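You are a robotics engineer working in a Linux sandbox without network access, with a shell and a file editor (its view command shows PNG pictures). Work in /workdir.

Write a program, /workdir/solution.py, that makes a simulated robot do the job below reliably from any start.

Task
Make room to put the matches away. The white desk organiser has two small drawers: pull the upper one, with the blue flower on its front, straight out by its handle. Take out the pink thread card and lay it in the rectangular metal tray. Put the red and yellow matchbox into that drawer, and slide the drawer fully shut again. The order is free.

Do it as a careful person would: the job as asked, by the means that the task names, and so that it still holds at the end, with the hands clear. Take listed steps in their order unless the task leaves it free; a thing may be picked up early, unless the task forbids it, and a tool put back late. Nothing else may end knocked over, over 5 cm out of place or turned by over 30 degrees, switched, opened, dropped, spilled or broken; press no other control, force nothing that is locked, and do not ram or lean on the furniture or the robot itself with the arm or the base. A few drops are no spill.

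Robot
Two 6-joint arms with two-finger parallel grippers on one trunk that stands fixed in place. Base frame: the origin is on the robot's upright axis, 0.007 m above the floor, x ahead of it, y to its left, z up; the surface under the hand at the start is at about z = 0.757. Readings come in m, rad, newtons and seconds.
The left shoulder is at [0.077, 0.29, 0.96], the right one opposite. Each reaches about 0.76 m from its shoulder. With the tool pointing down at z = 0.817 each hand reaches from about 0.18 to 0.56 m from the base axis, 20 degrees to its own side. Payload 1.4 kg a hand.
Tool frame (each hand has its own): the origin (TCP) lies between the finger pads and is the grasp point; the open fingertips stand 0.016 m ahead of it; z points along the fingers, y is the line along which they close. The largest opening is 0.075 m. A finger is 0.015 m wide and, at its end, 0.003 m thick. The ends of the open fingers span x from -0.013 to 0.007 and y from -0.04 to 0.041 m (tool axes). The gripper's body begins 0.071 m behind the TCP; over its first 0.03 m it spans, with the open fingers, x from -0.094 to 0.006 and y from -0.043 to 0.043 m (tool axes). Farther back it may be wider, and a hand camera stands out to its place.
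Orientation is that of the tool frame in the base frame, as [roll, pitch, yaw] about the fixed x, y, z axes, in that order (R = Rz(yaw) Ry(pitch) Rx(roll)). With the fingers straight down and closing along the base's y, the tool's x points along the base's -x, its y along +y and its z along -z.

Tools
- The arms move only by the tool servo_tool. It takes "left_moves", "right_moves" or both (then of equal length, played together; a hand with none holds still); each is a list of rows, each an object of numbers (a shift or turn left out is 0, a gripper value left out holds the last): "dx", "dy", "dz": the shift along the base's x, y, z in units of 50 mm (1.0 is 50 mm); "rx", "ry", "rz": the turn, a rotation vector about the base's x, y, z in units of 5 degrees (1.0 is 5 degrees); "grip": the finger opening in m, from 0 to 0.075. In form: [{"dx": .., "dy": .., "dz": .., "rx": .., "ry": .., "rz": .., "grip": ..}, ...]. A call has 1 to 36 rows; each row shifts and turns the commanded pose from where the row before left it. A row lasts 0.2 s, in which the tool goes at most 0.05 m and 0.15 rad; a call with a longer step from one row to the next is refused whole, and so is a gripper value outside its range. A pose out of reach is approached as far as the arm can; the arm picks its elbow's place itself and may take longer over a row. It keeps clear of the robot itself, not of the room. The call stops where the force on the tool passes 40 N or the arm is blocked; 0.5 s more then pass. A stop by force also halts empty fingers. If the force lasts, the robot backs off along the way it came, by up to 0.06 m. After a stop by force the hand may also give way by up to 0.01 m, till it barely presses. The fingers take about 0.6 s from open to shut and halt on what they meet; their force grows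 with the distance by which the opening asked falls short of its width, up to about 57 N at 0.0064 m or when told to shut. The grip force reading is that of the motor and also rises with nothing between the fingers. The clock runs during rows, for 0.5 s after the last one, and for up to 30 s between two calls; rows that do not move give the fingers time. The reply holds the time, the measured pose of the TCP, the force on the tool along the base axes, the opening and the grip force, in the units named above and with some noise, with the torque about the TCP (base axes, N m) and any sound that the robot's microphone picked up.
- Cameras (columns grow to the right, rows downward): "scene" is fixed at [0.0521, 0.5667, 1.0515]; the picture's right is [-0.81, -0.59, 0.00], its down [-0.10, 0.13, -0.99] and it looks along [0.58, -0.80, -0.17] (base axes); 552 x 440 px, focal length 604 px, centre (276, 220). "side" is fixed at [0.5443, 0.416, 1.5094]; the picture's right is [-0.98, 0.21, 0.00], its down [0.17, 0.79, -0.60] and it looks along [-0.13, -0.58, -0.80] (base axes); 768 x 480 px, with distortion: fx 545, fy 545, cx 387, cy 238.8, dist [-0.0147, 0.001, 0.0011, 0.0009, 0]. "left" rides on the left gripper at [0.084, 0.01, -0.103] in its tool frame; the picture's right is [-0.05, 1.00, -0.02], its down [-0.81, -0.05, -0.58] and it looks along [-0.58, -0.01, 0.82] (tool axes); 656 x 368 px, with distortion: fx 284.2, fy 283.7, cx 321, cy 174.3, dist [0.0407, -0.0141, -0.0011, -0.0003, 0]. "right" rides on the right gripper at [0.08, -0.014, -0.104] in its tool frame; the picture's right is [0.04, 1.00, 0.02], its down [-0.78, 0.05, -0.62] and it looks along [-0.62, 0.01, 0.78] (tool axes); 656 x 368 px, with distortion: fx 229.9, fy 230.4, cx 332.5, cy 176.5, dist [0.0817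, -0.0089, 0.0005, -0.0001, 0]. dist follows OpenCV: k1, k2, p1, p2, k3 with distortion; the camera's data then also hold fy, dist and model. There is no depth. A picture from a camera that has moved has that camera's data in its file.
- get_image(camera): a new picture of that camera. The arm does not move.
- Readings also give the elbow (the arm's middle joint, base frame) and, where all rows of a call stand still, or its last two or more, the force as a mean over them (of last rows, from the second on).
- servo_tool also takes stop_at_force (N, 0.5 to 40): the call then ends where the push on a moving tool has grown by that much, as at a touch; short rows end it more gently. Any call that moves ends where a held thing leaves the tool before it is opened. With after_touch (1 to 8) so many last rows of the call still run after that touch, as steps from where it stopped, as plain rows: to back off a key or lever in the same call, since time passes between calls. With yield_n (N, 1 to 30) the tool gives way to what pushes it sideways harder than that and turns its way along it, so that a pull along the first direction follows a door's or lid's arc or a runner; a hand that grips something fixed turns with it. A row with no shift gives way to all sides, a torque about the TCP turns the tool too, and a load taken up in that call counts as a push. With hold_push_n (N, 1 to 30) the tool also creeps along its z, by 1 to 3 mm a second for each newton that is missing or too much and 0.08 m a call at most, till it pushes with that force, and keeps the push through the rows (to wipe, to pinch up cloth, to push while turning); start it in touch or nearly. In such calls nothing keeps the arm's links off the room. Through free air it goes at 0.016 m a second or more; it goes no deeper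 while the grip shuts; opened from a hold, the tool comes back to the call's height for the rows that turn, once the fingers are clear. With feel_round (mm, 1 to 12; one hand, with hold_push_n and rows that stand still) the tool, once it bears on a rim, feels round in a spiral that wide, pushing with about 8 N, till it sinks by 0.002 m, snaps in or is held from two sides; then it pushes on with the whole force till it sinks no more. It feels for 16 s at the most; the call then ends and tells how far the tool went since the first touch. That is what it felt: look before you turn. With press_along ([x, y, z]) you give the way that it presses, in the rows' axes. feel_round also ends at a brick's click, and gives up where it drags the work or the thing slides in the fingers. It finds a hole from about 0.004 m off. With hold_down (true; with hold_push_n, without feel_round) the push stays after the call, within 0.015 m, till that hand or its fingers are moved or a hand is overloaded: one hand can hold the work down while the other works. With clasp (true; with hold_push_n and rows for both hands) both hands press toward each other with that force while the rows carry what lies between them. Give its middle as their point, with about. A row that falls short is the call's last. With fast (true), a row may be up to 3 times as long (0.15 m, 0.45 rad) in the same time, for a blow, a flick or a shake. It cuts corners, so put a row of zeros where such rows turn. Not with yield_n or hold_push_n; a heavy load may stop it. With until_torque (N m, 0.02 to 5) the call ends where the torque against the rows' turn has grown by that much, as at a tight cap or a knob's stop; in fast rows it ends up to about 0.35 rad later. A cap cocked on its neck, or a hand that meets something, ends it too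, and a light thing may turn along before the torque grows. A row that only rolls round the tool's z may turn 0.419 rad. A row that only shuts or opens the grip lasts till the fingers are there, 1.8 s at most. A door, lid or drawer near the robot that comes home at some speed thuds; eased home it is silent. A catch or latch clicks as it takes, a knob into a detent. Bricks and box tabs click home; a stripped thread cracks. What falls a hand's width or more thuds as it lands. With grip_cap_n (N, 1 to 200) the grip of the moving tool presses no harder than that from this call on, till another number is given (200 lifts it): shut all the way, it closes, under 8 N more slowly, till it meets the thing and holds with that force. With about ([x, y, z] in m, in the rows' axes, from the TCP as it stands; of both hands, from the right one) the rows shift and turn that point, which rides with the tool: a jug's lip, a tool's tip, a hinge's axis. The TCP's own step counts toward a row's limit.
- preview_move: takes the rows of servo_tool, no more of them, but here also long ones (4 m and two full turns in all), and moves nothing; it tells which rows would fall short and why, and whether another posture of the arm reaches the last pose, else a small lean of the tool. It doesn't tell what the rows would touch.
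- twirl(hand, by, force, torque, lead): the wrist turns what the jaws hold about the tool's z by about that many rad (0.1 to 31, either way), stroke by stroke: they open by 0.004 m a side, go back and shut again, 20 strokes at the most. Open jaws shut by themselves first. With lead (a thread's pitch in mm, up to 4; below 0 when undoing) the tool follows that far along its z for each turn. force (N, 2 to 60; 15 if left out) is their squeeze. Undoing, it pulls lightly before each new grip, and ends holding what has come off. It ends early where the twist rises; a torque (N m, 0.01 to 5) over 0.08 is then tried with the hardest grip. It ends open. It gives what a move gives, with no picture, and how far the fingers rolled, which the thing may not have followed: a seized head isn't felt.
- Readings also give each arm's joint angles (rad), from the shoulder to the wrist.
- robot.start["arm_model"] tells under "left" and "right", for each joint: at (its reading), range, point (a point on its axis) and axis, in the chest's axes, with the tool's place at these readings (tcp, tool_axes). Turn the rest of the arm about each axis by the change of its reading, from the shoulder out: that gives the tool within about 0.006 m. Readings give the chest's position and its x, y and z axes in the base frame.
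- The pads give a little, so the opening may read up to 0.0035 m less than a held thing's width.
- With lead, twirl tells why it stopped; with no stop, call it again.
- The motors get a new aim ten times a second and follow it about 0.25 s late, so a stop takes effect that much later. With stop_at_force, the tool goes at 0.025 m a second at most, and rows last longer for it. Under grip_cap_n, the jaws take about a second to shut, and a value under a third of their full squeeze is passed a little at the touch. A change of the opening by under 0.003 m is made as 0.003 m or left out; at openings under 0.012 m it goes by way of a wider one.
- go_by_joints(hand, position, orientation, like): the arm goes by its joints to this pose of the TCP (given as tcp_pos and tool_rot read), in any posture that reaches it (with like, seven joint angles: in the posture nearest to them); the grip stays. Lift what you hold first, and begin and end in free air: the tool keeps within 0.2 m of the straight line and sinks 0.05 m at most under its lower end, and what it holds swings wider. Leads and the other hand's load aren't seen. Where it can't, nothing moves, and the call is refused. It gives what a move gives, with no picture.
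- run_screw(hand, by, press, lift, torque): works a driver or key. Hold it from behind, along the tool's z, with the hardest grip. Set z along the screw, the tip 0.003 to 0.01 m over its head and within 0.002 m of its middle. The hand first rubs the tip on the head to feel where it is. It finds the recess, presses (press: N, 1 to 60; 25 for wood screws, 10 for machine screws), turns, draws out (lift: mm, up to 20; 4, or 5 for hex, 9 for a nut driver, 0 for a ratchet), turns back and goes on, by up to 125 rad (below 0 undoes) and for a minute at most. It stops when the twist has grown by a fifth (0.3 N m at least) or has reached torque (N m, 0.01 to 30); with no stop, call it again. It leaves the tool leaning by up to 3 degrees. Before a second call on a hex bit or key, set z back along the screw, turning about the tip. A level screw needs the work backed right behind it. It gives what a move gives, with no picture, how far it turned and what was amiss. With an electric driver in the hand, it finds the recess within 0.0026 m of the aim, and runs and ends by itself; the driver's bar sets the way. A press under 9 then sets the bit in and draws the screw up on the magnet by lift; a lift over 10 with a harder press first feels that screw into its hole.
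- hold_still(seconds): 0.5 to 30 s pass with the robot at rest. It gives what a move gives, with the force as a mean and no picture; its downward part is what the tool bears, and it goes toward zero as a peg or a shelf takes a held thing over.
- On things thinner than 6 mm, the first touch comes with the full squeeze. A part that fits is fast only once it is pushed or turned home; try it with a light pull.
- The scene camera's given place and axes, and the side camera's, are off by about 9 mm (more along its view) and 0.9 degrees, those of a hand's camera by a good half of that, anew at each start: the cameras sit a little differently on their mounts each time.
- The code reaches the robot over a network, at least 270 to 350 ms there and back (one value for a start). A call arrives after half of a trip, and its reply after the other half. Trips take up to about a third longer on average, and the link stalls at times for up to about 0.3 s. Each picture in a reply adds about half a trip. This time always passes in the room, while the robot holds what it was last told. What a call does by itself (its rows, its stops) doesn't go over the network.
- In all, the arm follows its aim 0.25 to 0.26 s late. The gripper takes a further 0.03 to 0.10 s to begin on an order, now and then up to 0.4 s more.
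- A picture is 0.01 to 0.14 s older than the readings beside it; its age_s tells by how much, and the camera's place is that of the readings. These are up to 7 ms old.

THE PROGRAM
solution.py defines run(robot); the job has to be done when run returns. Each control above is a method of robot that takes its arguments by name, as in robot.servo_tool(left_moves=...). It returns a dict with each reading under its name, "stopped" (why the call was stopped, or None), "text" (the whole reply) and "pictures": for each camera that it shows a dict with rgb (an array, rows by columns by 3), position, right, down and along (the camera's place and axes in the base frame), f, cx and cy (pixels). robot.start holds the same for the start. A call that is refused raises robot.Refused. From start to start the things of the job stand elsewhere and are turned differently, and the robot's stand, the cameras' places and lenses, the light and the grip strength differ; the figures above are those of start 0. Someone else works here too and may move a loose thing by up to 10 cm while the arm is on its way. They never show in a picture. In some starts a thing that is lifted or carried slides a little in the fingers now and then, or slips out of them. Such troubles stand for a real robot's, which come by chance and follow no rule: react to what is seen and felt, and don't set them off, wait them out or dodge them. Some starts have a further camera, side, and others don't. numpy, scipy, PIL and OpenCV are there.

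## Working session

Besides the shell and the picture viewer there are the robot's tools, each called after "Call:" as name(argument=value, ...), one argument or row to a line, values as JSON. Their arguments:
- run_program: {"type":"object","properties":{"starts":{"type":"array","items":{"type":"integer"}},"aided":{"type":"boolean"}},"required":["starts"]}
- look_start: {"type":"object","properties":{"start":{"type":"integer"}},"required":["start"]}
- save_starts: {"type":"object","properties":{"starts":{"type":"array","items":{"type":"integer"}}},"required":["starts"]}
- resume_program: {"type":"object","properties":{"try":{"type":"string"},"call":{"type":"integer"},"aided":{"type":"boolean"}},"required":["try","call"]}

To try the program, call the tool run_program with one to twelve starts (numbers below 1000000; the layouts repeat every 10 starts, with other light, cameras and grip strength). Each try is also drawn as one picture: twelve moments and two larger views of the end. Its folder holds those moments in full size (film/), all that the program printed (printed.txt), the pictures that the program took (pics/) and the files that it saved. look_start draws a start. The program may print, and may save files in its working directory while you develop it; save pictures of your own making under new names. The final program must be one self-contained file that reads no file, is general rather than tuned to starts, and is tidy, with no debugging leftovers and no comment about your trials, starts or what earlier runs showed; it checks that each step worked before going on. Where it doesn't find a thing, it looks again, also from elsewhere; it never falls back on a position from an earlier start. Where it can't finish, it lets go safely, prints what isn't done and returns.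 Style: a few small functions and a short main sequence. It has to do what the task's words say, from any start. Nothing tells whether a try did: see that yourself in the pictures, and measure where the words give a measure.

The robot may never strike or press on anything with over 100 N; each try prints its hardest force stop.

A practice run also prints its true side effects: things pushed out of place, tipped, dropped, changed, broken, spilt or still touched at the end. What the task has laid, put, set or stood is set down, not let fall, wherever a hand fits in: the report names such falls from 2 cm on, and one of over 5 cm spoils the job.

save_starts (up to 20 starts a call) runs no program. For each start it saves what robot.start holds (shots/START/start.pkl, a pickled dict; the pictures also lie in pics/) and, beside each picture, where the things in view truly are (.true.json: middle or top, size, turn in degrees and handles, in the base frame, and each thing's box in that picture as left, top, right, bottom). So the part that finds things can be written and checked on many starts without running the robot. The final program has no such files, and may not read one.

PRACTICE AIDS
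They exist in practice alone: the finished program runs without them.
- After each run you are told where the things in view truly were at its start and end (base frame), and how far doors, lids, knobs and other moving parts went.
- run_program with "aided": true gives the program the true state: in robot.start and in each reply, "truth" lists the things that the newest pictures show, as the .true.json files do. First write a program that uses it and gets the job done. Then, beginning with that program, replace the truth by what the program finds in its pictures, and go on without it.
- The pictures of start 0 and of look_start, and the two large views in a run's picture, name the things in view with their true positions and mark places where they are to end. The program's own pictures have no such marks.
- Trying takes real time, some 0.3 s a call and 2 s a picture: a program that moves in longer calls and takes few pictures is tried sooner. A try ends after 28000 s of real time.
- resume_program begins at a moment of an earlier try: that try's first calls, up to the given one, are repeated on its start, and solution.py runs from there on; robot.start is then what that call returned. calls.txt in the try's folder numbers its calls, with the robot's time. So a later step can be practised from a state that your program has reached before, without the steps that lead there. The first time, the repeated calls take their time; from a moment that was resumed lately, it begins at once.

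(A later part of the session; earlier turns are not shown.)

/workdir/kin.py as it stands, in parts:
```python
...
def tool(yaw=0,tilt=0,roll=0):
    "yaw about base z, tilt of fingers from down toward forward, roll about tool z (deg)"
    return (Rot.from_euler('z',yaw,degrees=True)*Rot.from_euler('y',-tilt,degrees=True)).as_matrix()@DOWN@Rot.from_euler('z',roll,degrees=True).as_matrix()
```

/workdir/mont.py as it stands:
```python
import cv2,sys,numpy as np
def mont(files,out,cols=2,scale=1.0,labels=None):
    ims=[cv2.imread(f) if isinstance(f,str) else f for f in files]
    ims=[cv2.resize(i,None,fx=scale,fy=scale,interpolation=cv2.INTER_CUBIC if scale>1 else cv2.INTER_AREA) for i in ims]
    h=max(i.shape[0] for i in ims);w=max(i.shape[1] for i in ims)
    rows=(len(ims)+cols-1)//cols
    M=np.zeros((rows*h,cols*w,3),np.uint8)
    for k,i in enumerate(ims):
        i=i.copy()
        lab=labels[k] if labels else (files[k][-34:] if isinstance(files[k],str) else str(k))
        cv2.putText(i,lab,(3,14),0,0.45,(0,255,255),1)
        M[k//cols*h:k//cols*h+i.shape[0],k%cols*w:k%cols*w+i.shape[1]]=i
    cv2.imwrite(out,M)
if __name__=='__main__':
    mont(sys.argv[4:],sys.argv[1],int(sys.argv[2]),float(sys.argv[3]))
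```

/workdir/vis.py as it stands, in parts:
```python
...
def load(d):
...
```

```bash
cd /workdir; mkdir -p src; cat > src/a_core.py <<'E'
"""Swap the thread card in the organiser's upper drawer for the matchbox.

The left arm does all the work, guided by its own camera. The organiser's front serves as the
calibration target for the wrist's offsets, and the fingertips for the camera's mount.
Lengths are in metres and angles in degrees; poses are 4 x 4 matrices in the base frame.
"""
from itertools import product

import cv2
import numpy as np
from numpy.linalg import inv, norm
from scipy import ndimage
from scipy.optimize import least_squares
from scipy.spatial.transform import Rotation

FINGERTIPS = np.array([[0.0055, -0.0395, 0.015], [0.0055, 0.0395, 0.015]])  # tool frame, fully open
WIDE_OPEN = 0.075


class Failure(Exception):
    """A step of the job could not be done."""


# ---------------------------------------------------------------- geometry

def frame(position=(0, 0, 0), rotvec=(0, 0, 0)):
    pose = np.eye(4)
    pose[:3, :3] = cv2.Rodrigues(np.array(rotvec, float))[0]
    pose[:3, 3] = position
    return pose


def upright(position, yaw):
    return frame(position, (0, 0, np.radians(yaw)))


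def hand_pose(position, yaw, tilt, roll=0):
    """Fingers tilted from straight down toward the heading yaw, then rolled about themselves."""
    return upright(position, yaw) @ frame(rotvec=(0, np.radians(180 - tilt), 0)) @ upright((0, 0, 0), roll)


def apply(pose, points):
    return np.asarray(points, float) @ pose[:3, :3].T + pose[:3, 3]


def between(a, b):
    """The shift and the rotation vector (base axes) that lead from pose a to pose b."""
    return np.r_[b[:3, 3] - a[:3, 3], Rotation.from_matrix(b[:3, :3] @ a[:3, :3].T).as_rotvec()]


def displaced(pose, step):
    moved = frame(rotvec=step[3:]) @ pose
    moved[:3, 3] = pose[:3, 3] + step[:3]
    return moved


def heading(vector):
    return np.degrees(np.arctan2(vector[1], vector[0]))


def edges(*lines, spacing=0.005):
    """Points along line segments given in millimetres, each with its direction (n x 2 x 3)."""
    points = []
    for a, b in np.array(lines, float) / 1000:
        count = max(3, int(norm(b - a) / spacing))
        points += [(a + (k + 0.5) / count * (b - a), (b - a) / norm(b - a)) for k in range(count)]
    return np.array(points)


# ---------------------------------------------------------------- the arm

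class Arm:
    """One arm, moved in corrected coordinates: its readings plus the calibrated joint offsets."""
    JOINTS = [0, 1, 3, 4, 5, 6]

    def __init__(self, robot, side):
        self.robot, self.side, self.reading = robot, side, robot.start
        model, chest = robot.start["arm_model"][side], robot.start["chest position"]
        self.home, self.limits, self.axes, points = (
            np.array(model[key], float)[self.JOINTS] for key in ("at", "range", "axis", "point"))
        self.points = points + chest
        self.home_tool = frame(np.add(model["tcp"], chest),
                               Rotation.from_matrix(np.transpose(model["tool_axes"])).as_rotvec())
        self.offsets = np.zeros(6)
        self.mount_error = np.eye(4)
        self.aim = self.read_pose()

    def read(self, name):
        return np.array(self.reading[f"{self.side}_{name}"], float)

    def read_pose(self):
        return frame(self.read("tcp_pos"), Rotation.from_euler("xyz", self.read("tool_rot")).as_rotvec())

    def joints(self):
        return self.read("joint angles")[self.JOINTS]

    def forward(self, joints):
        pose = np.eye(4)
        for point, axis, turn in zip(self.points, self.axes, joints - self.home):
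            pose = pose @ frame(point, axis * turn) @ frame(-point)
        return pose @ self.home_tool

    def corrected(self, read_pose, joints):
        return read_pose @ inv(self.forward(joints)) @ self.forward(joints + self.offsets)

    def pose(self):
        return self.corrected(self.read_pose(), self.joints())

    def solve(self, pose, margin=0.0):
        """The joint readings that bring the tool nearest to pose, and by how much they miss it."""
        low, high = self.limits[:, 0] + margin, self.limits[:, 1] - margin
        fit = least_squares(lambda q: between(self.forward(q + self.offsets), pose) * [1, 1, 1, 0.2, 0.2, 0.2],
                            np.clip(self.joints(), low + 1e-3, high - 1e-3), bounds=(low, high), xtol=1e-4)
        return fit.x, norm(fit.fun)

    def reaches(self, *poses):
        return all(self.solve(pose, margin=0.06)[1] < 0.0005 for pose in poses)

    def send(self, steps, grip=None, **options):
        """Shift the commanded pose row by row; tell whether all rows were played."""
        rows = [dict(zip(("dx", "dy", "dz", "rx", "ry", "rz"),
                         np.r_[step[:3] / 0.05, np.degrees(step[3:]) / 5].tolist())) for step in steps]
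        if grip is not None:
            rows[0]["grip"] = float(np.clip(grip, 0, WIDE_OPEN))
        for first in range(0, len(rows), 36):
            self.reading = self.robot.servo_tool(**{f"{self.side}_moves": rows[first:first + 36]}, **options)
            if self.reading["stopped"] or "out of reach" in self.reading["text"]:
                self.aim = self.read_pose()
                return False
        for step in steps:
            self.aim = displaced(self.aim, step)
        return True

    def move(self, *poses, speed=0.15, **options):
        """Go through the poses along straight lines."""
        steps, last = [], self.aim
        for pose in poses:
            joints = self.solve(pose)[0]
            target = pose @ inv(self.forward(joints + self.offsets)) @ self.forward(joints)
            way = between(last, target)
            count = int(max(norm(way[:3]) / (0.2 * speed), norm(way[3:]) / 0.12)) + 1
            steps += [way / count] * count
            last = target
        return self.send(steps, **options)

    def trim(self, pose, tolerance=0.0012):
        """Work off the error that the joints' friction leaves at the end of a move."""
        for _ in range(6):
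            error = between(self.pose(), pose)
            if norm(error[:3]) < tolerance or norm(error[:3]) > 0.03 or norm(error[3:]) > 0.14:
                break
            self.send([0.8 * error])
        return norm(between(self.pose(), pose)[:3]) < 0.004

    def look(self):
        return View(self, self.robot.get_image(camera=self.side)["pictures"][self.side])


# ---------------------------------------------------------------- pictures

class View:
    """A picture from the hand's camera, with the arm's readings at that moment."""

    def __init__(self, arm, picture):
        self.arm, self.read_pose, self.joints = arm, arm.read_pose(), arm.joints()
        self.rgb = cv2.GaussianBlur(np.asarray(picture["rgb"], np.float32), (0, 0), 0.7)
        self.lens = np.array([[picture["f"], 0, picture["cx"]],
                              [0, picture.get("fy", picture["f"]), picture["cy"]], [0, 0, 1]])
        self.distortion = np.array(picture.get("dist", np.zeros(5)), float)
        axes = Rotation.from_matrix(np.transpose([picture["right"], picture["down"], picture["along"]]))
        self.mount = inv(self.read_pose) @ frame(picture["position"], axes.as_rotvec())
        self.place_camera()

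    def place_camera(self):
        self.tool = self.arm.corrected(self.read_pose, self.joints)
        self.camera = self.tool @ self.mount @ self.arm.mount_error

    def project(self, pose, points):
        """The pixels at which points, given in the frame pose, appear."""
        x, y, z = np.moveaxis(apply(inv(self.camera) @ pose, points), -1, 0)
        x, y = np.clip(x / np.maximum(z, 1e-3), -2, 2), np.clip(y / np.maximum(z, 1e-3), -1.5, 1.5)
        k1, k2, p1, p2, k3 = self.distortion
        r = x * x + y * y
        gain = 1 + r * (k1 + r * (k2 + r * k3))
        bent = np.stack([x * gain + 2 * p1 * x * y + p2 * (r + 2 * x * x),
                         y * gain + p1 * (r + 2 * y * y) + 2 * p2 * x * y], -1)
        return bent * np.diag(self.lens)[:2] + self.lens[:2, 2]

    def on_level(self, pixels, height):
        """Where the rays through these pixels meet the level plane at that height (n x 3)."""
        flat = cv2.undistortPoints(np.array(pixels, float).reshape(-1, 1, 2), self.lens, self.distortion)[:, 0]
        rays = np.c_[flat, np.ones(len(flat))] @ self.camera[:3, :3].T
        return self.camera[:3, 3] + rays * (height - self.camera[2, 3]) / np.minimum(rays[:, 2:], -1e-3)

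    def thin_lines(self):
        """How much each pixel is part of a thin dark line, and of a thin bright one."""
        grey, window = self.rgb.mean(2), np.ones((7, 7), np.uint8)
        closed, opened = (cv2.morphologyEx(grey, op, window) for op in (cv2.MORPH_CLOSE, cv2.MORPH_OPEN))
        return (closed - grey) / (closed + 20), (grey - opened) / (grey + 20)


def sample(image, pixels):
    return ndimage.map_coordinates(image, [pixels[..., 1], pixels[..., 0]], order=1)


def blobs(mask, least):
    """The connected patches of a mask that have at least that many pixels, largest first."""
    count, labels, stats, _ = cv2.connectedComponentsWithStats(mask.astype(np.uint8))
    return [labels == k for k in sorted(range(1, count), key=lambda k: -stats[k, 4]) if stats[k, 4] >= least]


def match_edges(view, pose, model, strength, reach):
    """For each point of the model's edges, the strongest line within reach pixels across it."""
    points = model[:, 0]
    pixels = view.project(pose, points)
    along = view.project(pose, points + 1e-3 * model[:, 1]) - pixels
    across = along[:, ::-1] * [1, -1] / (norm(along, axis=1, keepdims=True) + 1e-9)
    shifts = np.arange(-reach, reach + 0.01, 0.25)
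    profile = ndimage.gaussian_filter1d(sample(strength, pixels[:, None] + shifts[:, None] * across[:, None]), 3)
    peak = (profile * np.exp(-0.15 * (shifts / reach) ** 2)).argmax(1)
    found = (profile.max(1) > 1) & (peak > 0) & (peak < len(shifts) - 1)
    return points[found], (pixels + shifts[peak, None] * across)[found], across[found]


def edge_errors(view, pose, matches):
    points, pixels, across = matches
    return ((view.project(pose, points) - pixels) * across).sum(1)


def fit_edges(view, pose, layers, reaches):
    """Move the pose till the edges of each (model, strength) layer lie on the picture's lines."""
    for reach in reaches:
        matches = [np.vstack(part) for part in zip(*(match_edges(view, pose, *layer, reach) for layer in layers))]
        fit = least_squares(lambda x: np.r_[edge_errors(view, pose @ frame(x[:3], x[3:]), matches),
                                            20 * x[:3], 5 * x[3:]],
                            np.zeros(6), loss="cauchy", f_scale=reach / 5, x_scale=[0.01] * 3 + [0.05] * 3)
        pose = pose @ frame(fit.x[:3], fit.x[3:])
    share = (abs(edge_errors(view, pose, matches)) < 0.7).sum() / sum(len(model) for model, _ in layers)
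    return share, pose, matches


def find_fingertips(views):
    """The pixels of both fingertips: the ends of what stays dark in all the views."""
    brightest, tips = np.max([view.rgb.max(2) for view in views], 0), []
    ahead, aside = np.mgrid[-40:40:0.25, -40:40:0.25]
    for tip in FINGERTIPS:
        end, root = views[0].project(views[0].tool, [tip, tip - [0.01, 0, 0.026]])
        way = (end - root) / norm(end - root)
        pixels = end + ahead[..., None] * way + aside[..., None] * way[::-1] * [1, -1]
        patch = sample(brightest, pixels)
        dark, light = np.percentile(patch, [3, 70])
        labels = ndimage.label(patch < dark + 0.4 * (light - dark))[0]
        finger = labels == np.bincount(labels[0], minlength=2)[1:].argmax() + 1
        tips.append(pixels[finger & (ahead > ahead[finger].max() - 1.5)].mean(0))
    return np.array(tips)


# ---------------------------------------------------------------- the organiser
# Its frame: the origin at the foot of the drawers' front, x into it, y to the left, z up.

GAPS = edges(((0, 61.5, 4), (0, 61.5, 85)), ((0, -61.5, 4), (0, -61.5, 85)),
             *(((0, 60, z), (0, -60, z)) for z in (2.5, 43.3, 86)))
RIMS = edges(((1.2, 62, 118), (1.2, -62, 118)), ((1.2, -68, 41), (1.2, -228, 41)),
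             *(((5, y, 118), (115, y, 118)) for y in (-63.7, 63.7)))
FLOWER = np.array([0, 0.0095, 0.063])
ROUGH_TABLE_HEIGHT = 0.76


def blue_spots(view):
    red, green, blue = np.moveaxis(np.log(cv2.GaussianBlur(view.rgb, (0, 0), 0.7) + 8), -1, 0)
    bluer = cv2.morphologyEx(blue - red, cv2.MORPH_TOPHAT, np.ones((61, 61), np.uint8))
    mask = (bluer > 0.3) & (blue - green > np.median(blue - green) + 0.08) & (blue > np.log(60))
    mask = cv2.morphologyEx(mask.astype(np.uint8), cv2.MORPH_CLOSE, np.ones((5, 5), np.uint8))
    return [np.argwhere(blob).mean(0)[::-1] for blob in blobs(mask, 25)[:12]]


def spot_organiser(view, expected=None):
    """Fit the organiser's edges round each blue spot; give the best (pose, matches), or None."""
    dark, bright = view.thin_lines()
    gaps, rims = (GAPS, dark / 0.08), (RIMS, bright / 0.05)
    smooth = cv2.GaussianBlur(np.minimum(dark, 0.3), (0, 0), 1.5)
    eye, best = view.camera[:3, 3], (0.55, None, None)
    for spot in blue_spots(view):
        ray = view.on_level(spot, ROUGH_TABLE_HEIGHT + FLOWER[2])[0] - eye
        yaws, scales = (-20, -10, 0, 10, 20), np.geomspace(0.72, 1.4, 28)
        if expected is not None:
            toward = apply(expected, FLOWER) - eye
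            ray *= norm(toward) / norm(ray)
            yaws, scales = [heading(expected[:, 0])], np.geomspace(0.88, 1.14, 14)
            if norm(ray - toward) > 0.25 * norm(toward):
                continue
        guesses = [frame(eye + scale * ray, np.radians(roll) * ray / norm(ray)) @ upright((0, 0, 0), yaw)
                   @ frame(-FLOWER) for scale, yaw, roll in product(scales, yaws, range(-8, 9, 2))]
        guess = max(guesses, key=lambda pose: sample(smooth, view.project(pose, GAPS[:, 0])).mean())
        fit = fit_edges(view, fit_edges(view, guess, [gaps], (5, 3))[1], [gaps, rims], (5, 3, 2, 2))
        if fit[0] > best[0] and fit[1][2, 2] > 0.975 and abs(fit[1][2, 3] - ROUGH_TABLE_HEIGHT) < 0.07:
            best = fit
    return best if best[1] is not None else None


def calibrate(arm, sightings, tips, organiser):
    """Find the joint offsets, camera mount and upright organiser that explain all sightings."""
    spread = np.r_[[0.004] * 3, [0.04] * 3, [0.006] * 3, [0.008] * 3]

    def errors(x):
        arm.offsets, arm.mount_error = x[:6], frame(x[6:9], x[9:12])
        parts = [0.5 * x[:12] / spread]
        for view, matches in sightings:
            view.place_camera()
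            parts.append(0.3 * edge_errors(view, upright(x[12:15], x[15]), matches))
        return np.concatenate(parts + [(view.project(view.tool, FINGERTIPS) - tips).ravel()])

    start = np.r_[np.zeros(12), organiser[:3, 3], heading(organiser[:, 0])]
    x = least_squares(errors, start, x_scale=np.r_[spread, 0.01, 0.01, 0.01, 1]).x
    errors(x)
    return upright(x[12:15], x[15])
E
cat > off.py <<'E'
"offline helpers: rebuild Views from logs"
import pickle,glob,sys,types,time
import numpy as np, cv2
from mont import mont
np.set_printoptions(precision=4,suppress=True,linewidth=200)
for f in sorted(glob.glob('src/[a-y]*.py')): exec(open(f).read())
def views(d):
    L=pickle.load(open(d+'/log.pkl','rb')); rb=types.SimpleNamespace(start=L[0][1]); arm=Arm(rb,'left'); out=[]; tr={}
    for tag,r in L:
        for t in r.get('truth',[]):
            if 'centre' in t: tr.setdefault(t['name'],t)
    for tag,r in L:
        if 'left_tcp_pos' in r: arm.reading=r
        if 'calib' in r: arm.offsets,arm.mount_error=r['calib']
        for t in r.get('truth',[]):
            if 'centre' in t: tr[t['name']]=t
        if 'left' in r.get('pictures',{}):
            v=View(arm,r['pictures']['left']); v.tag=tag; v.tr=dict(tr); v.raw=r['pictures']['left']['rgb']; v.org=r.get('org'); v.reading=arm.reading; out.append(v)
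    return arm,out
def orgT(tr):
    d=tr['upper organiser drawer']; a=np.array(d['axis']); yaw=np.degrees(np.arcsin(-a[1]))
    return upright(np.array(d['handles'][0])-a*(0.006+d['now'])-[0,0,0.082],yaw)
def mm(a,b): 
    e=between(a,b); return np.r_[e[:3]*1000,np.degrees(e[3:])].round(1)
def bgr(v): return np.ascontiguousarray(v.raw[...,::-1])
def draw(v,items,s=1,im=None,flip=False):
    im=cv2.resize(bgr(v),None,fx=s,fy=s,interpolation=cv2.INTER_CUBIC) if im is None else im
    for k,(pose,P) in enumerate(items):
        for u in v.project(pose,P):
            if np.all(abs(u)<3000): cv2.circle(im,tuple(((u+.5)*s).astype(int).tolist()),1,[(0,255,0),(255,255,0),(0,0,255),(255,0,0)][k%4],-1)
    return im
E
cat > t1.py <<'E'
from off import *
for d in sorted(glob.glob('runs/004*')):
    arm,V=views(d); print(d)
    for i in (0,2,3,5):
        t=time.time(); f=spot_organiser(V[i]); print(i,len(blue_spots(V[i])),None if f is None else (round(f[0],2),mm(orgT(V[i].tr),f[1])),round(time.time()-t,1))
    tips=find_fingertips(V[1:6])
    O=spot_organiser(V[5])[1]; S=[]
    for i in (5,6,7,9,10,11):
        V[i].place_camera(); f=spot_organiser(V[i],O)
        if f:
            m=f[2]; ok=abs(edge_errors(V[i],f[1],m))<1; S.append((V[i],[a[ok] for a in m])); pre=mm(O,f[1])
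            t=time.time(); O=calibrate(arm,S,tips,O)
            print(i,round(f[0],2),'pre',pre,'O',mm(orgT(V[i].tr),O)[[0,1,2,5]],'dq',np.degrees(arm.offsets).round(1),'mount',mm(np.eye(4),arm.mount_error),[round(float(edge_errors(v,O,m).std()),2) for v,m in S],round(time.time()-t,1))
E
python3 t1.py
```

```text
runs/004_start11
0 5 None 1.0
2 2 None 0.4
3 4 (np.float64(0.59), array([-20.8,   0.3,   5.5,  -0.6,   2.2,   0.2])) 0.8
5 4 (np.float64(0.81), array([-4.2, -5. , -4.8, -0.8,  1.7, -1.6])) 0.7
5 0.81 pre [-0.1 -0.   0.  -0.   0.  -0. ] O [ 7.6 -0.4 -1.4 -1.4] dq [-0.  -0.  -0.  -1.2  0.9 -0.3] mount [ 1.2 -1.2  2.1 -0.  -0.   0.3] [0.3] 0.0
6 0.62 pre [-2.2 -0.   3.  -0.4  0.3 -0.4] O [ 8.1  4.  -1.3 -0.9] dq [-0.  -0.  -0.  -1.1  1.7  0.3] mount [ 1.1 -1.5  2.5  0.  -0.1  0.2] [0.32, 0.4] 0.1
7 0.59 pre [-6.8  0.7  3.7  1.2  2.2  2.6] O [10.4  0.   1.4 -0.6] dq [-0.  -0.   0.  -1.7  1.6  0.1] mount [ 2.9 -1.9  2.8 -0.2 -0.8  0. ] [0.42, 0.54, 0.82] 0.1
9 0.8 pre [ 0.   0.5 -1.3  0.1 -0.4 -0.7] O [11.   2.3 -0.3 -0.7] dq [-0.   0.   0.2 -2.   1.8  0. ] mount [ 2.6 -1.1  3.2  0.1 -0.4 -0. ] [0.37, 0.5, 0.96, 0.42] 0.1
10 0.8 pre [-3.   1.1 -0.9  0.3  0.8  0.2] O [ 8.2  4.  -1.  -0.4] dq [-0.  -0.2  0.5 -1.9  1.7 -0.1] mount [ 0.7 -1.1  2.9  0.2  0.1 -0. ] [0.4, 0.45, 1.06, 0.49, 0.42] 0.1
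11 0.69 pre [0.3 2.9 0.6 0.1 0.3 0.1] O [ 9.1  5.9  0.5 -0.5] dq [-0.  -0.3  0.4 -1.8  1.9 -0. ] mount [ 0.7 -0.2  2.7  0.4  0.2  0.1] [0.37, 0.6, 1.13, 0.67, 0.52, 0.82] 0.1
runs/004_start12
0 6 (np.float64(0.6), array([11.5, -5.1, 14.2,  2.5, -1.6, -3.2])) 1.0
2 3 None 0.5
3 3 (np.float64(0.75), array([15.9, -3.4, 21.9,  1.8, -3.3, -1.1])) 0.5
5 3 (np.float64(0.74), array([ 9.2,  4.1, 16.5,  3.4, -2.8, -0.5])) 0.5
5 0.74 pre [ 0.  0. -0.  0. -0.  0.] O [ -8.  -12.    4.9  -0.5] dq [ 0.   0.   0.   2.4 -2.8  1.8] mount [ 1.2 -1.7  0.7  0.1 -0.  -0.2] [0.32] 0.0
6 0.58 pre [-1.6  6.9 -2.2  1.   0.3 -0.3] O [-13.2 -14.5   2.6  -3. ] dq [ 0.  -0.1  0.1  3.7 -3.4  0.1] mount [ 2.6 -3.6  1.1 -0.8 -0.3 -0.2] [0.37, 0.37] 0.1
7 0.59 pre [-5.6 -0.6  1.6  2.  -0.9  4.2] O [-17.9 -18.4   2.   -2.5] dq [-0.  -0.1  0.1  4.  -3.5  0.3] mount [ 4.3 -4.4  1.4 -1.  -1.3 -0.3] [0.52, 0.46, 1.0] 0.1
9 0.72 pre [ 2.7  2.3 -3.6  0.4  1.5 -1.3] O [-12.4 -14.6  -0.2  -1.9] dq [-0.   0.3  0.4  2.9 -3.2  0.7] mount [ 3.3 -4.   2.  -1.  -0.6 -0.3] [0.47, 0.48, 1.34, 0.61] 0.1
10 0.73 pre [-0.8  2.8 -2.7  0.8  0.9  0.2] O [-16.  -11.8  -2.3  -1.7] dq [ 0.  -0.   1.3  2.4 -3.1  0.6] mount [ 1.2 -3.5  1.1 -0.8  0.2 -0.5] [0.58, 0.49, 1.52, 0.69, 0.68] 0.1
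11 0.59 pre [-0.5  2.5  0.1  0.5 -0.   0.8] O [-16.4 -10.9  -2.9  -1.4] dq [ 0.   0.1  1.3  2.4 -3.   0.8] mount [ 0.7 -3.1  1.2 -0.8  0.4 -0.6] [0.66, 0.6, 1.55, 0.87, 0.45, 0.78] 0.2
runs/004_start13
0 7 None 1.2
2 4 (np.float64(0.63), array([12.3,  2. ,  9.9, -3.6, -1.6,  5.4])) 0.7
3 9 (np.float64(0.74), array([12.7, -7. , 12.7, -4.7, -1.8,  4.4])) 1.6
5 4 (np.float64(0.74), array([  9.6, -14.4,  10.7,  -5.6,  -1.9,   3.3])) 0.8
5 0.74 pre [-0. -0. -0. -0.  0. -0.] O [-8.1 14.4  2.3  2.9] dq [ 0.   0.   0.   3.3  3.  -2.5] mount [ 0.4 -0.1 -2.7  0.1  0.   0.4] [0.31] 0.0
7 0.6 pre [-7.2 -1.6  8.7  2.3 -4.2  2.8] O [-13.4   2.9   1.5   1.5] dq [ 0.  -0.1  0.2  3.2  1.5 -4. ] mount [ 4.8  0.3 -1.9  0.2 -1.6  0.1] [0.65, 0.98] 0.1
9 0.73 pre [ 0.7  3.3 -3.7 -0.4  1.4 -1.7] O [-5.4  9.1  2.7  1.8] dq [-0.   0.2  0.1  2.4  2.4 -4.2] mount [ 1.9  1.3 -0.1  0.4 -0.4  0.1] [0.6, 1.43, 0.48] 0.1
10 0.85 pre [-1.8  0.8 -1.5 -0.3  0.  -0.1] O [-9.8 10.3  1.2  1.2] dq [-0.  -0.2  0.7  2.5  1.9 -4.8] mount [ 0.8  0.7 -1.1  0.3  0.1 -0.1] [0.66, 1.52, 0.49, 0.43] 0.1
11 0.68 pre [ 0.6  2.3 -0.1 -0.1 -0.   0.3] O [-8.  12.9  2.7  1.9] dq [-0.  -0.3  0.4  2.8  2.4 -4.7] mount [ 1.2  1.8 -0.4  0.7  0.1 -0.3] [0.71, 1.49, 0.63, 0.46, 0.77] 0.2
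runs/004_start15
0 7 None 1.2
2 3 None 0.5
3 6 (np.float64(0.65), array([-5.4,  4. ,  1.2,  0.9,  2.6, -0.4])) 1.0
5 4 (np.float64(0.79), array([-4.5, -0.8, -0.1,  0.9,  0.9, -0. ])) 0.7
5 0.79 pre [ 0. -0. -0. -0.  0. -0.] O [ 5.1 -1.6 -1.3  0.2] dq [-0.  -0.  -0.  -0.8 -0.3  0.3] mount [ 2.8 -3.1  4.9 -0.   0.1 -0.2] [0.27] 0.0
6 0.66 pre [ 0.3  2.2 -0.2  0.1  0.1  0.1] O [ 4.4 -2.7 -2.1 -1.1] dq [ 0.  -0.1  0.  -0.6 -0.5 -0.4] mount [ 3.8 -3.7  5.4 -0.2 -0.3 -0.2] [0.28, 0.33] 0.1
9 0.79 pre [ 1.3 -0.7 -0.2  0.1 -0.4  0. ] O [ 4.9 -3.8 -3.1 -1.2] dq [-0.   0.   0.1 -0.8 -0.6 -0.4] mount [ 4.2 -3.5  5.3 -0.1 -0.5 -0.3] [0.29, 0.35, 0.37] 0.1
10 0.83 pre [-0.4 -0.7 -1.7 -0.   0.3 -0.2] O [ 3.8 -4.1 -4.4 -1. ] dq [-0.  -0.1  0.5 -1.1 -0.8 -0.3] mount [ 4.1 -3.   5.4  0.2 -0.4 -0.2] [0.35, 0.35, 0.38, 0.39] 0.1
11 0.66 pre [ 0.5  2.5  0.6 -0.   0.1  0.1] O [ 3.3 -0.5 -6.5 -1.1] dq [ 0.   0.1  0.5 -1.  -0.3 -0.2] mount [ 3.  -3.4  5.   0.  -0.1 -0.1] [0.41, 0.51, 0.56, 0.73, 0.91] 0.1
runs/004_start19
0 6 None 1.1
2 2 None 0.4
3 7 (np.float64(0.69), array([ 4.4,  4.7,  7.9,  1.2, -1.1, -1.5])) 1.3
5 4 (np.float64(0.8), array([ 0.5,  5.5,  5.8,  1.4, -1.1, -1.4])) 0.7
5 0.8 pre [ 0.  0. -0. -0.  0. -0.] O [-2.3 -8.9  1.2 -1.7] dq [ 0.   0.   0.   0.9 -1.4  0.8] mount [-5.3  1.2  5.   0.  -0.1  0.1] [0.3] 0.0
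6 0.71 pre [-0.3  1.6  1.1 -0.   0.  -0.5] O [-4.4 -6.8  0.4 -2.1] dq [-0.  -0.   0.   1.4 -1.1  0.9] mount [-5.1  0.2  5.  -0.3 -0.3  0.2] [0.32, 0.35] 0.1
7 0.6 pre [-9.8 -1.7  7.7  2.6 -3.4  4.3] O [-12.3 -17.3   1.1  -3.3] dq [-0.  -0.3  0.2  1.7 -2.2 -0.4] mount [ 0.2  2.1  4.3  0.1 -2.2 -0.4] [0.95, 0.68, 1.53] 0.1
9 0.71 pre [ 2.8  6.9 -3.9  1.4  1.5 -1. ] O [ -1.7 -10.6  -0.5  -1.6] dq [-0.   0.3  0.4  0.1 -1.4  0.9] mount [-1.6  2.2  6.9  0.1 -1.3 -0.3] [0.86, 0.53, 2.26, 0.8] 0.1
10 0.68 pre [-1.6  2.4 -0.5  0.9  0.6  0.2] O [-2.7 -8.5 -0.1 -1.1] dq [-0.   0.1  0.5  0.1 -1.3  1.1] mount [-3.4  1.5  6.6  0.1 -0.7 -0.3] [0.93, 0.5, 2.47, 0.56, 0.66] 0.2
runs/004_start20
0 12 None 2.1
2 7 (np.float64(0.67), array([ 9.4,  6.9,  8.5, -1.2, -1. ,  4.4])) 1.4
3 5 (np.float64(0.71), array([ 8.8, -0.5, 10.8, -2.2, -1.2,  4.3])) 0.9
5 3 (np.float64(0.91), array([  3.6, -11.4,   7.5,  -3.4,  -1.4,   3.4])) 0.5
5 0.89 pre [-0.  0.  0.  0.  0.  0.] O [-5.8 12.1  0.1  3.3] dq [ 0.   0.   0.   2.5  1.9 -1.7] mount [ 4.  -0.5  1.7  0.1  0.1 -0.3] [0.33] 0.0
6 0.71 pre [-0.8  4.  -5.1  0.   1.3 -0.3] O [-5.5  1.2 -0.1 -0.8] dq [ 0.   0.   0.   1.9 -0.  -5.2] mount [ 3.7 -0.7  2.1 -0.2  0.2 -0.3] [0.33, 0.33] 0.1
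7 0.55 pre [-5.3  3.2  2.   2.3 -0.5  4.1] O [-8.1 -2.5 -1.2 -1.1] dq [ 0.   0.1  0.3  1.5 -0.2 -5.5] mount [ 6.9 -1.7  1.5 -0.2 -1.  -0.6] [0.56, 0.45, 1.07] 0.1
9 0.75 pre [ 1.7  2.7 -1.2  0.1  0.4 -1.1] O [-4.1  0.1 -1.2 -0.6] dq [ 0.   0.3  0.3  1.1  0.2 -5.3] mount [ 5.8 -1.   2.4 -0.3 -0.5 -0.6] [0.54, 0.4, 1.29, 0.53] 0.1
10 0.73 pre [-1.6  1.9 -0.8  0.4  0.5 -0.3] O [-6.5  1.7 -1.8 -0.2] dq [ 0.  -0.   0.7  1.1  0.1 -5. ] mount [ 4.3 -0.8  2.  -0.1  0.  -0.5] [0.62, 0.41, 1.38, 0.53, 0.52] 0.1
11 0.64 pre [ 0.4  3.3  0.6 -0.1 -0.1 -0.3] O [-5.7  4.1 -0.5 -0.5] dq [-0.   0.1  0.4  1.4  0.3 -5.3] mount [ 3.5 -0.6  1.8 -0.1  0.4 -0.6] [0.56, 0.57, 1.58, 0.85, 0.52, 0.98] 0.1
```

```bash
cd /workdir; cat >> off.py <<'E'
def crop(v,items,s=3,pad=15,dots=True):
    im=draw(v,items if dots else [],s); u=np.vstack([v.project(p,P) for p,P in items])
    a=np.clip(u.min(0)-pad,0,None); b=u.max(0)+pad
    return im[int(a[1]*s):int(b[1]*s),int(a[0]*s):int(b[0]*s)][::-1,::-1]
def calib(arm,V,idx=(5,6,9,10),tipidx=slice(1,6)):
    tips=find_fingertips(V[tipidx]); O=spot_organiser(V[idx[0]])[1]; S=[]
    for i in idx:
        V[i].place_camera(); f=spot_organiser(V[i],O)
        if f:
            m=f[2]; ok=abs(edge_errors(V[i],f[1],m))<1; S.append((V[i],[a[ok] for a in m])); O=calibrate(arm,S,tips,O)
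    for v in V: v.place_camera()
    return O
E
cat > t2.py <<'E'
from off import *
ims=[]
for d in ['runs/004_start19','runs/004_start20']:
    arm,V=views(d); O=calib(arm,V)
    for i,s in ((7,3.5),(11,3.5)):
        f=spot_organiser(V[i],O); P=np.vstack([GAPS[:,0],RIMS[:,0]])
        it=[(O,P)]+([(f[1],P)] if f else [])
        ims.append(crop(V[i],it,s))
mont(ims,'v/a.png',2,1)
E
python3 t2.py
```

```text
(no output)
```

View /workdir/v/a.png

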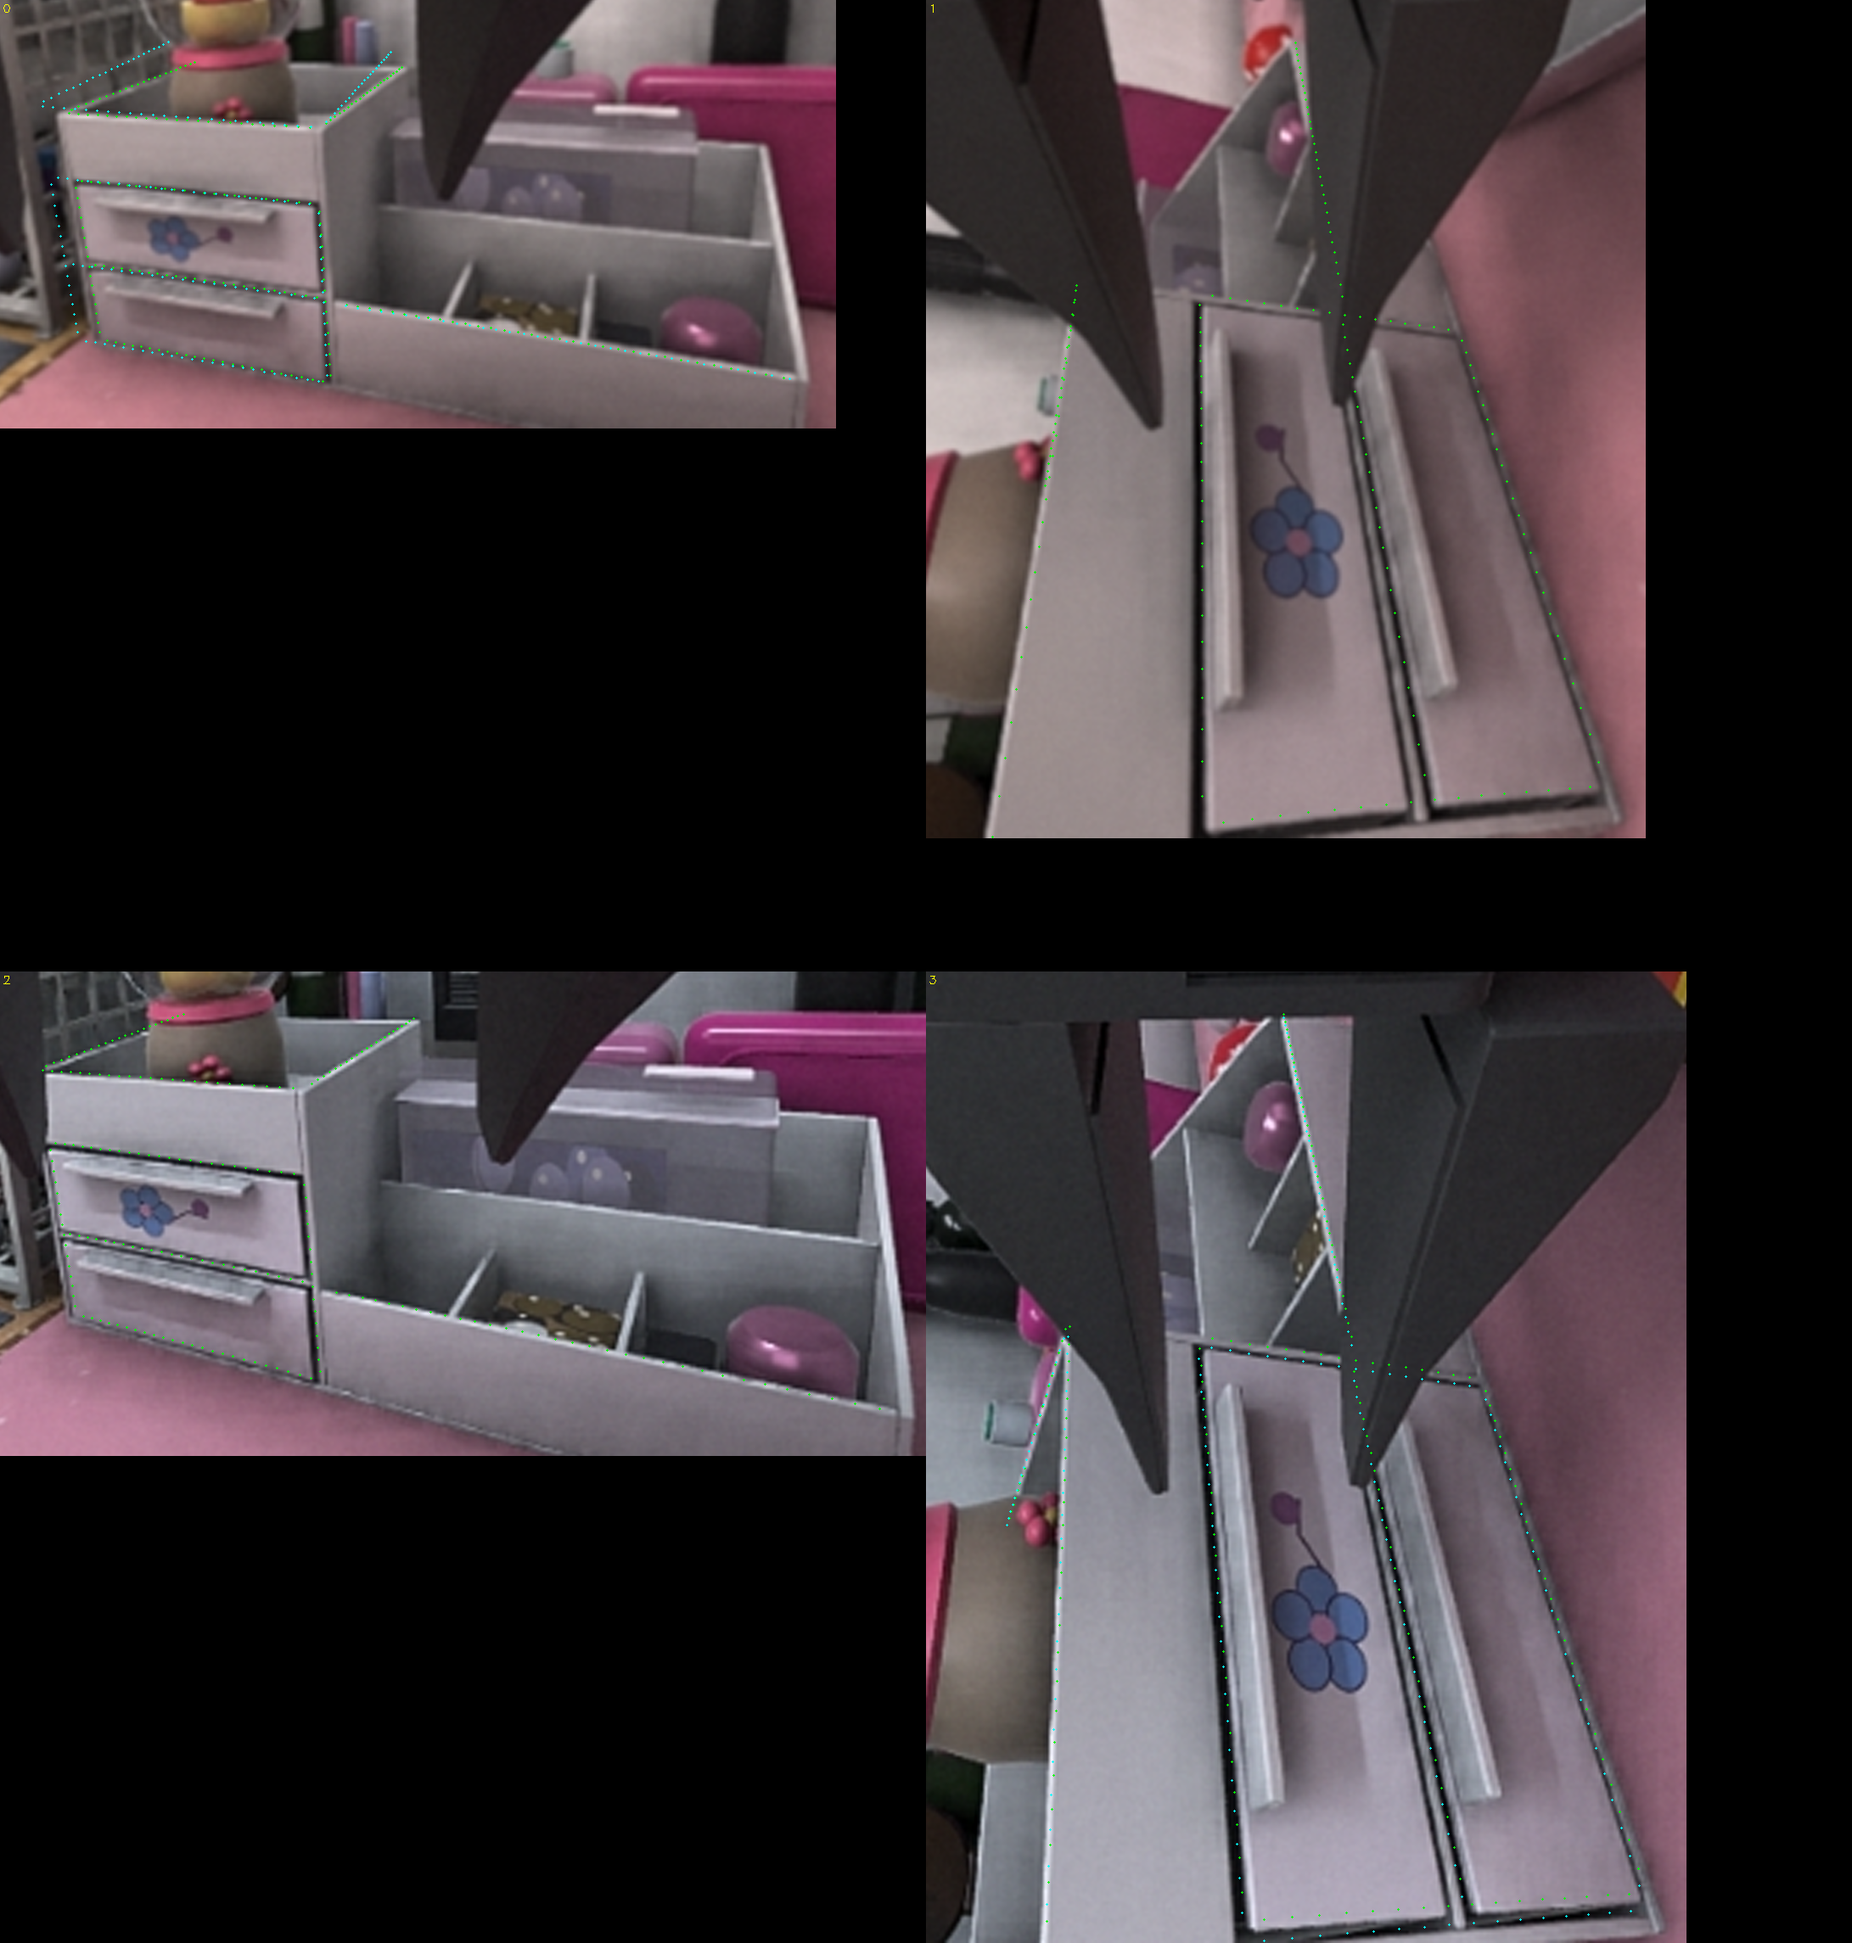

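```bash
cd /workdir; cat > src/z_dev.py <<'E'


# ================= dev harness
import pickle, traceback, sys as _sys
np.set_printoptions(precision=4,suppress=True,linewidth=200)
LOG=[]; TR={}; STATE={}
def say(*a):
    with open('say.txt','a') as f: print(*a,file=f)
def _mm(a,b):
    e=between(a,b); return np.r_[e[:3]*1000,np.degrees(e[3:])].round(1)
def _where():
    f=_sys._getframe(2); names=[]
    while f and f.f_code.co_name!='run':
        if not f.f_code.co_name.startswith(('_','<')) and f.f_code.co_name not in ('send','look'): names.append(f.f_code.co_name)
        f=f.f_back
    return '/'.join(names[::-1][-3:])
class _Rec:
    def __init__(s,robot):
        s.robot=robot; s.start=robot.start; s.Refused=robot.Refused; s.note('start',robot.start)
    def note(s,tag,r):
        r=dict(r); LOG.append((tag,r))
        a=STATE.get('left')
        if a is not None: r['calib']=(a.offsets.copy(),a.mount_error.copy()); r['org']=STATE.get('org')
        for t in r.get('truth',[]):
            if 'centre' in t: TR[t['name']]=t
    def __getattr__(s,name):
        def _call(**kw):
            r=getattr(s.robot,name)(**kw); tag=_where(); s.note(tag,r)
            if name=='get_image':
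                STATE['n']=STATE.get('n',0)+1
                d=TR.get('upper organiser drawer',{})
                say(len(LOG)-1,'PIC',STATE['n'],tag,'drawer',d.get('now'))
            return r
        return _call
_init,_send,_cal,_run=Arm.__init__,Arm.send,calibrate,run
def _i(s,robot,side): _init(s,robot,side); STATE[side]=s
def _s(s,steps,*a,**kw):
    ok=_send(s,steps,*a,**kw); O=STATE.get('org'); p=s.pose(); r=s.reading
    extra=[l for l in r['text'].split('\n') if any(w in l.lower() for w in ('sound','heard','reach','left the','slid'))]
    say(len(LOG)-1,LOG[-1][0],'t%.0f'%r['clock'],'n',len(steps),'P',((p if O is None else inv(O)@p)[:3,3]*1000).round(1),'lag',_mm(s.read_pose(),s.aim)[:3],'F',s.read('wrist_force'),'g',s.read('grip_width'),s.read('grip_force'),r['stopped'] or '',*extra)
    return ok
def _c(arm,S,*a):
    O=_cal(arm,S,*a); STATE['org']=O
    say('CAL O',O[:3,3],round(heading(O[:,0]),1),'dq',np.degrees(arm.offsets).round(1),'mount',_mm(np.eye(4),arm.mount_error),[round(float(edge_errors(v,O,m).std()),2) for v,m in S])
    return O
Arm.__init__,Arm.send,calibrate=_i,_s,_c
def run(robot):
    try: _run(_Rec(robot))
    except Exception: say(traceback.format_exc()); print(traceback.format_exc()[-300:])
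    finally: pickle.dump(LOG,open('log.pkl','wb'))
E
cat > src/x_job.py <<'E'


def near(base, position, yaw, tilt, roll=0):
    return base @ hand_pose(position, yaw, tilt, roll)


def survey(arm):
    views=[arm.look()]
    for position, yaw in (((0.40, 0.17, 0.94), 0), ((0.40, 0.05, 0.94), -15), ((0.40, 0.30, 0.94), 5), ((0.33, 0.17, 0.94), 0)):
        arm.move(hand_pose(position, yaw, 35), grip=WIDE_OPEN)
        views.append(arm.look())
        fit = spot_organiser(views[-1])
        if fit:
            break
    else:
        raise Failure("no organiser")
    organiser = upright(fit[1][:3, 3], heading(fit[1][:, 0]))
    for spec in (((-0.11, 0, 0.16), 0, 35), ((-0.11, 0.01, 0.115), -5, 38), ((-0.11, 0, 0.14), 0, 55, 45), ((-0.10, -0.01, 0.115), 5, 70, 90)):
        arm.move(near(organiser, *spec))
        views.append(arm.look())
    tips = find_fingertips(views)
    sightings = []
    for view in views[-4:]:
        view.place_camera()
        fit = spot_organiser(view, organiser)
        say('fit', fit and fit[0])
        if fit:
            good = abs(edge_errors(view, fit[1], fit[2])) < 1
            sightings.append((view, [part[good] for part in fit[2]]))
            organiser = calibrate(arm, sightings, tips, organiser)
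    return organiser


def run(robot):
    Arm(robot, "right").move(hand_pose((0.22, -0.45, 1.0), 0, 0))
    arm = Arm(robot, "left")
    O = survey(arm)
    TIP = frame((-0.0055, 0, -0.015))
    for yaw, tilt in ((20, 80), (28, 80), (28, 74), (28, 68)):
        at = lambda x: near(O, (x, 0, 0.082), yaw, tilt, 90) @ TIP
        if arm.reaches(at(0), at(-0.115)):
            break
    say('handle', yaw, tilt)
    arm.move(at(-0.04), grip=0.03)
    arm.move(at(-0.02)); arm.trim(at(-0.02)); arm.look()
    arm.move(at(-0.002), speed=0.03); arm.trim(at(-0.002)); arm.look()
    arm.send([np.zeros(6)], grip=0, grip_cap_n=30); arm.look()
    for k in range(1, 5):
        arm.send([between(at(0), at(-0.005))] * 4); arm.look()
    arm.send([np.zeros(6)], grip=0.03); arm.look()
    arm.move(at(-0.115)); arm.look()
    arm.move(near(O, (-0.13, 0, 0.16), 10, 55, 45), grip=WIDE_OPEN); arm.look()
    arm.move(near(O, (-0.13, 0, 0.18), 0, 25)); arm.look()
    arm.move(near(O, (-0.10, 0, 0.15), 0, 10)); arm.look()
    arm.move(near(O, (-0.08, 0, 0.15), 0, 25)); arm.look()
    arm.move(near(O, (-0.06, 0, 0.13), 0, 36)); arm.look()
E
cat > mk.sh <<'E'
cat src/[a-z]_*.py > solution.py; python3 -c "import ast;ast.parse(open('solution.py').read())"
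E
sh mk.sh; python3 -c "
from off import *
import kin
print(abs(hand_pose((0,0,0),20,70,45)[:3,:3]-kin.tool(20,70,45)).max())"
```

```text
2.7755575615628914e-16
```

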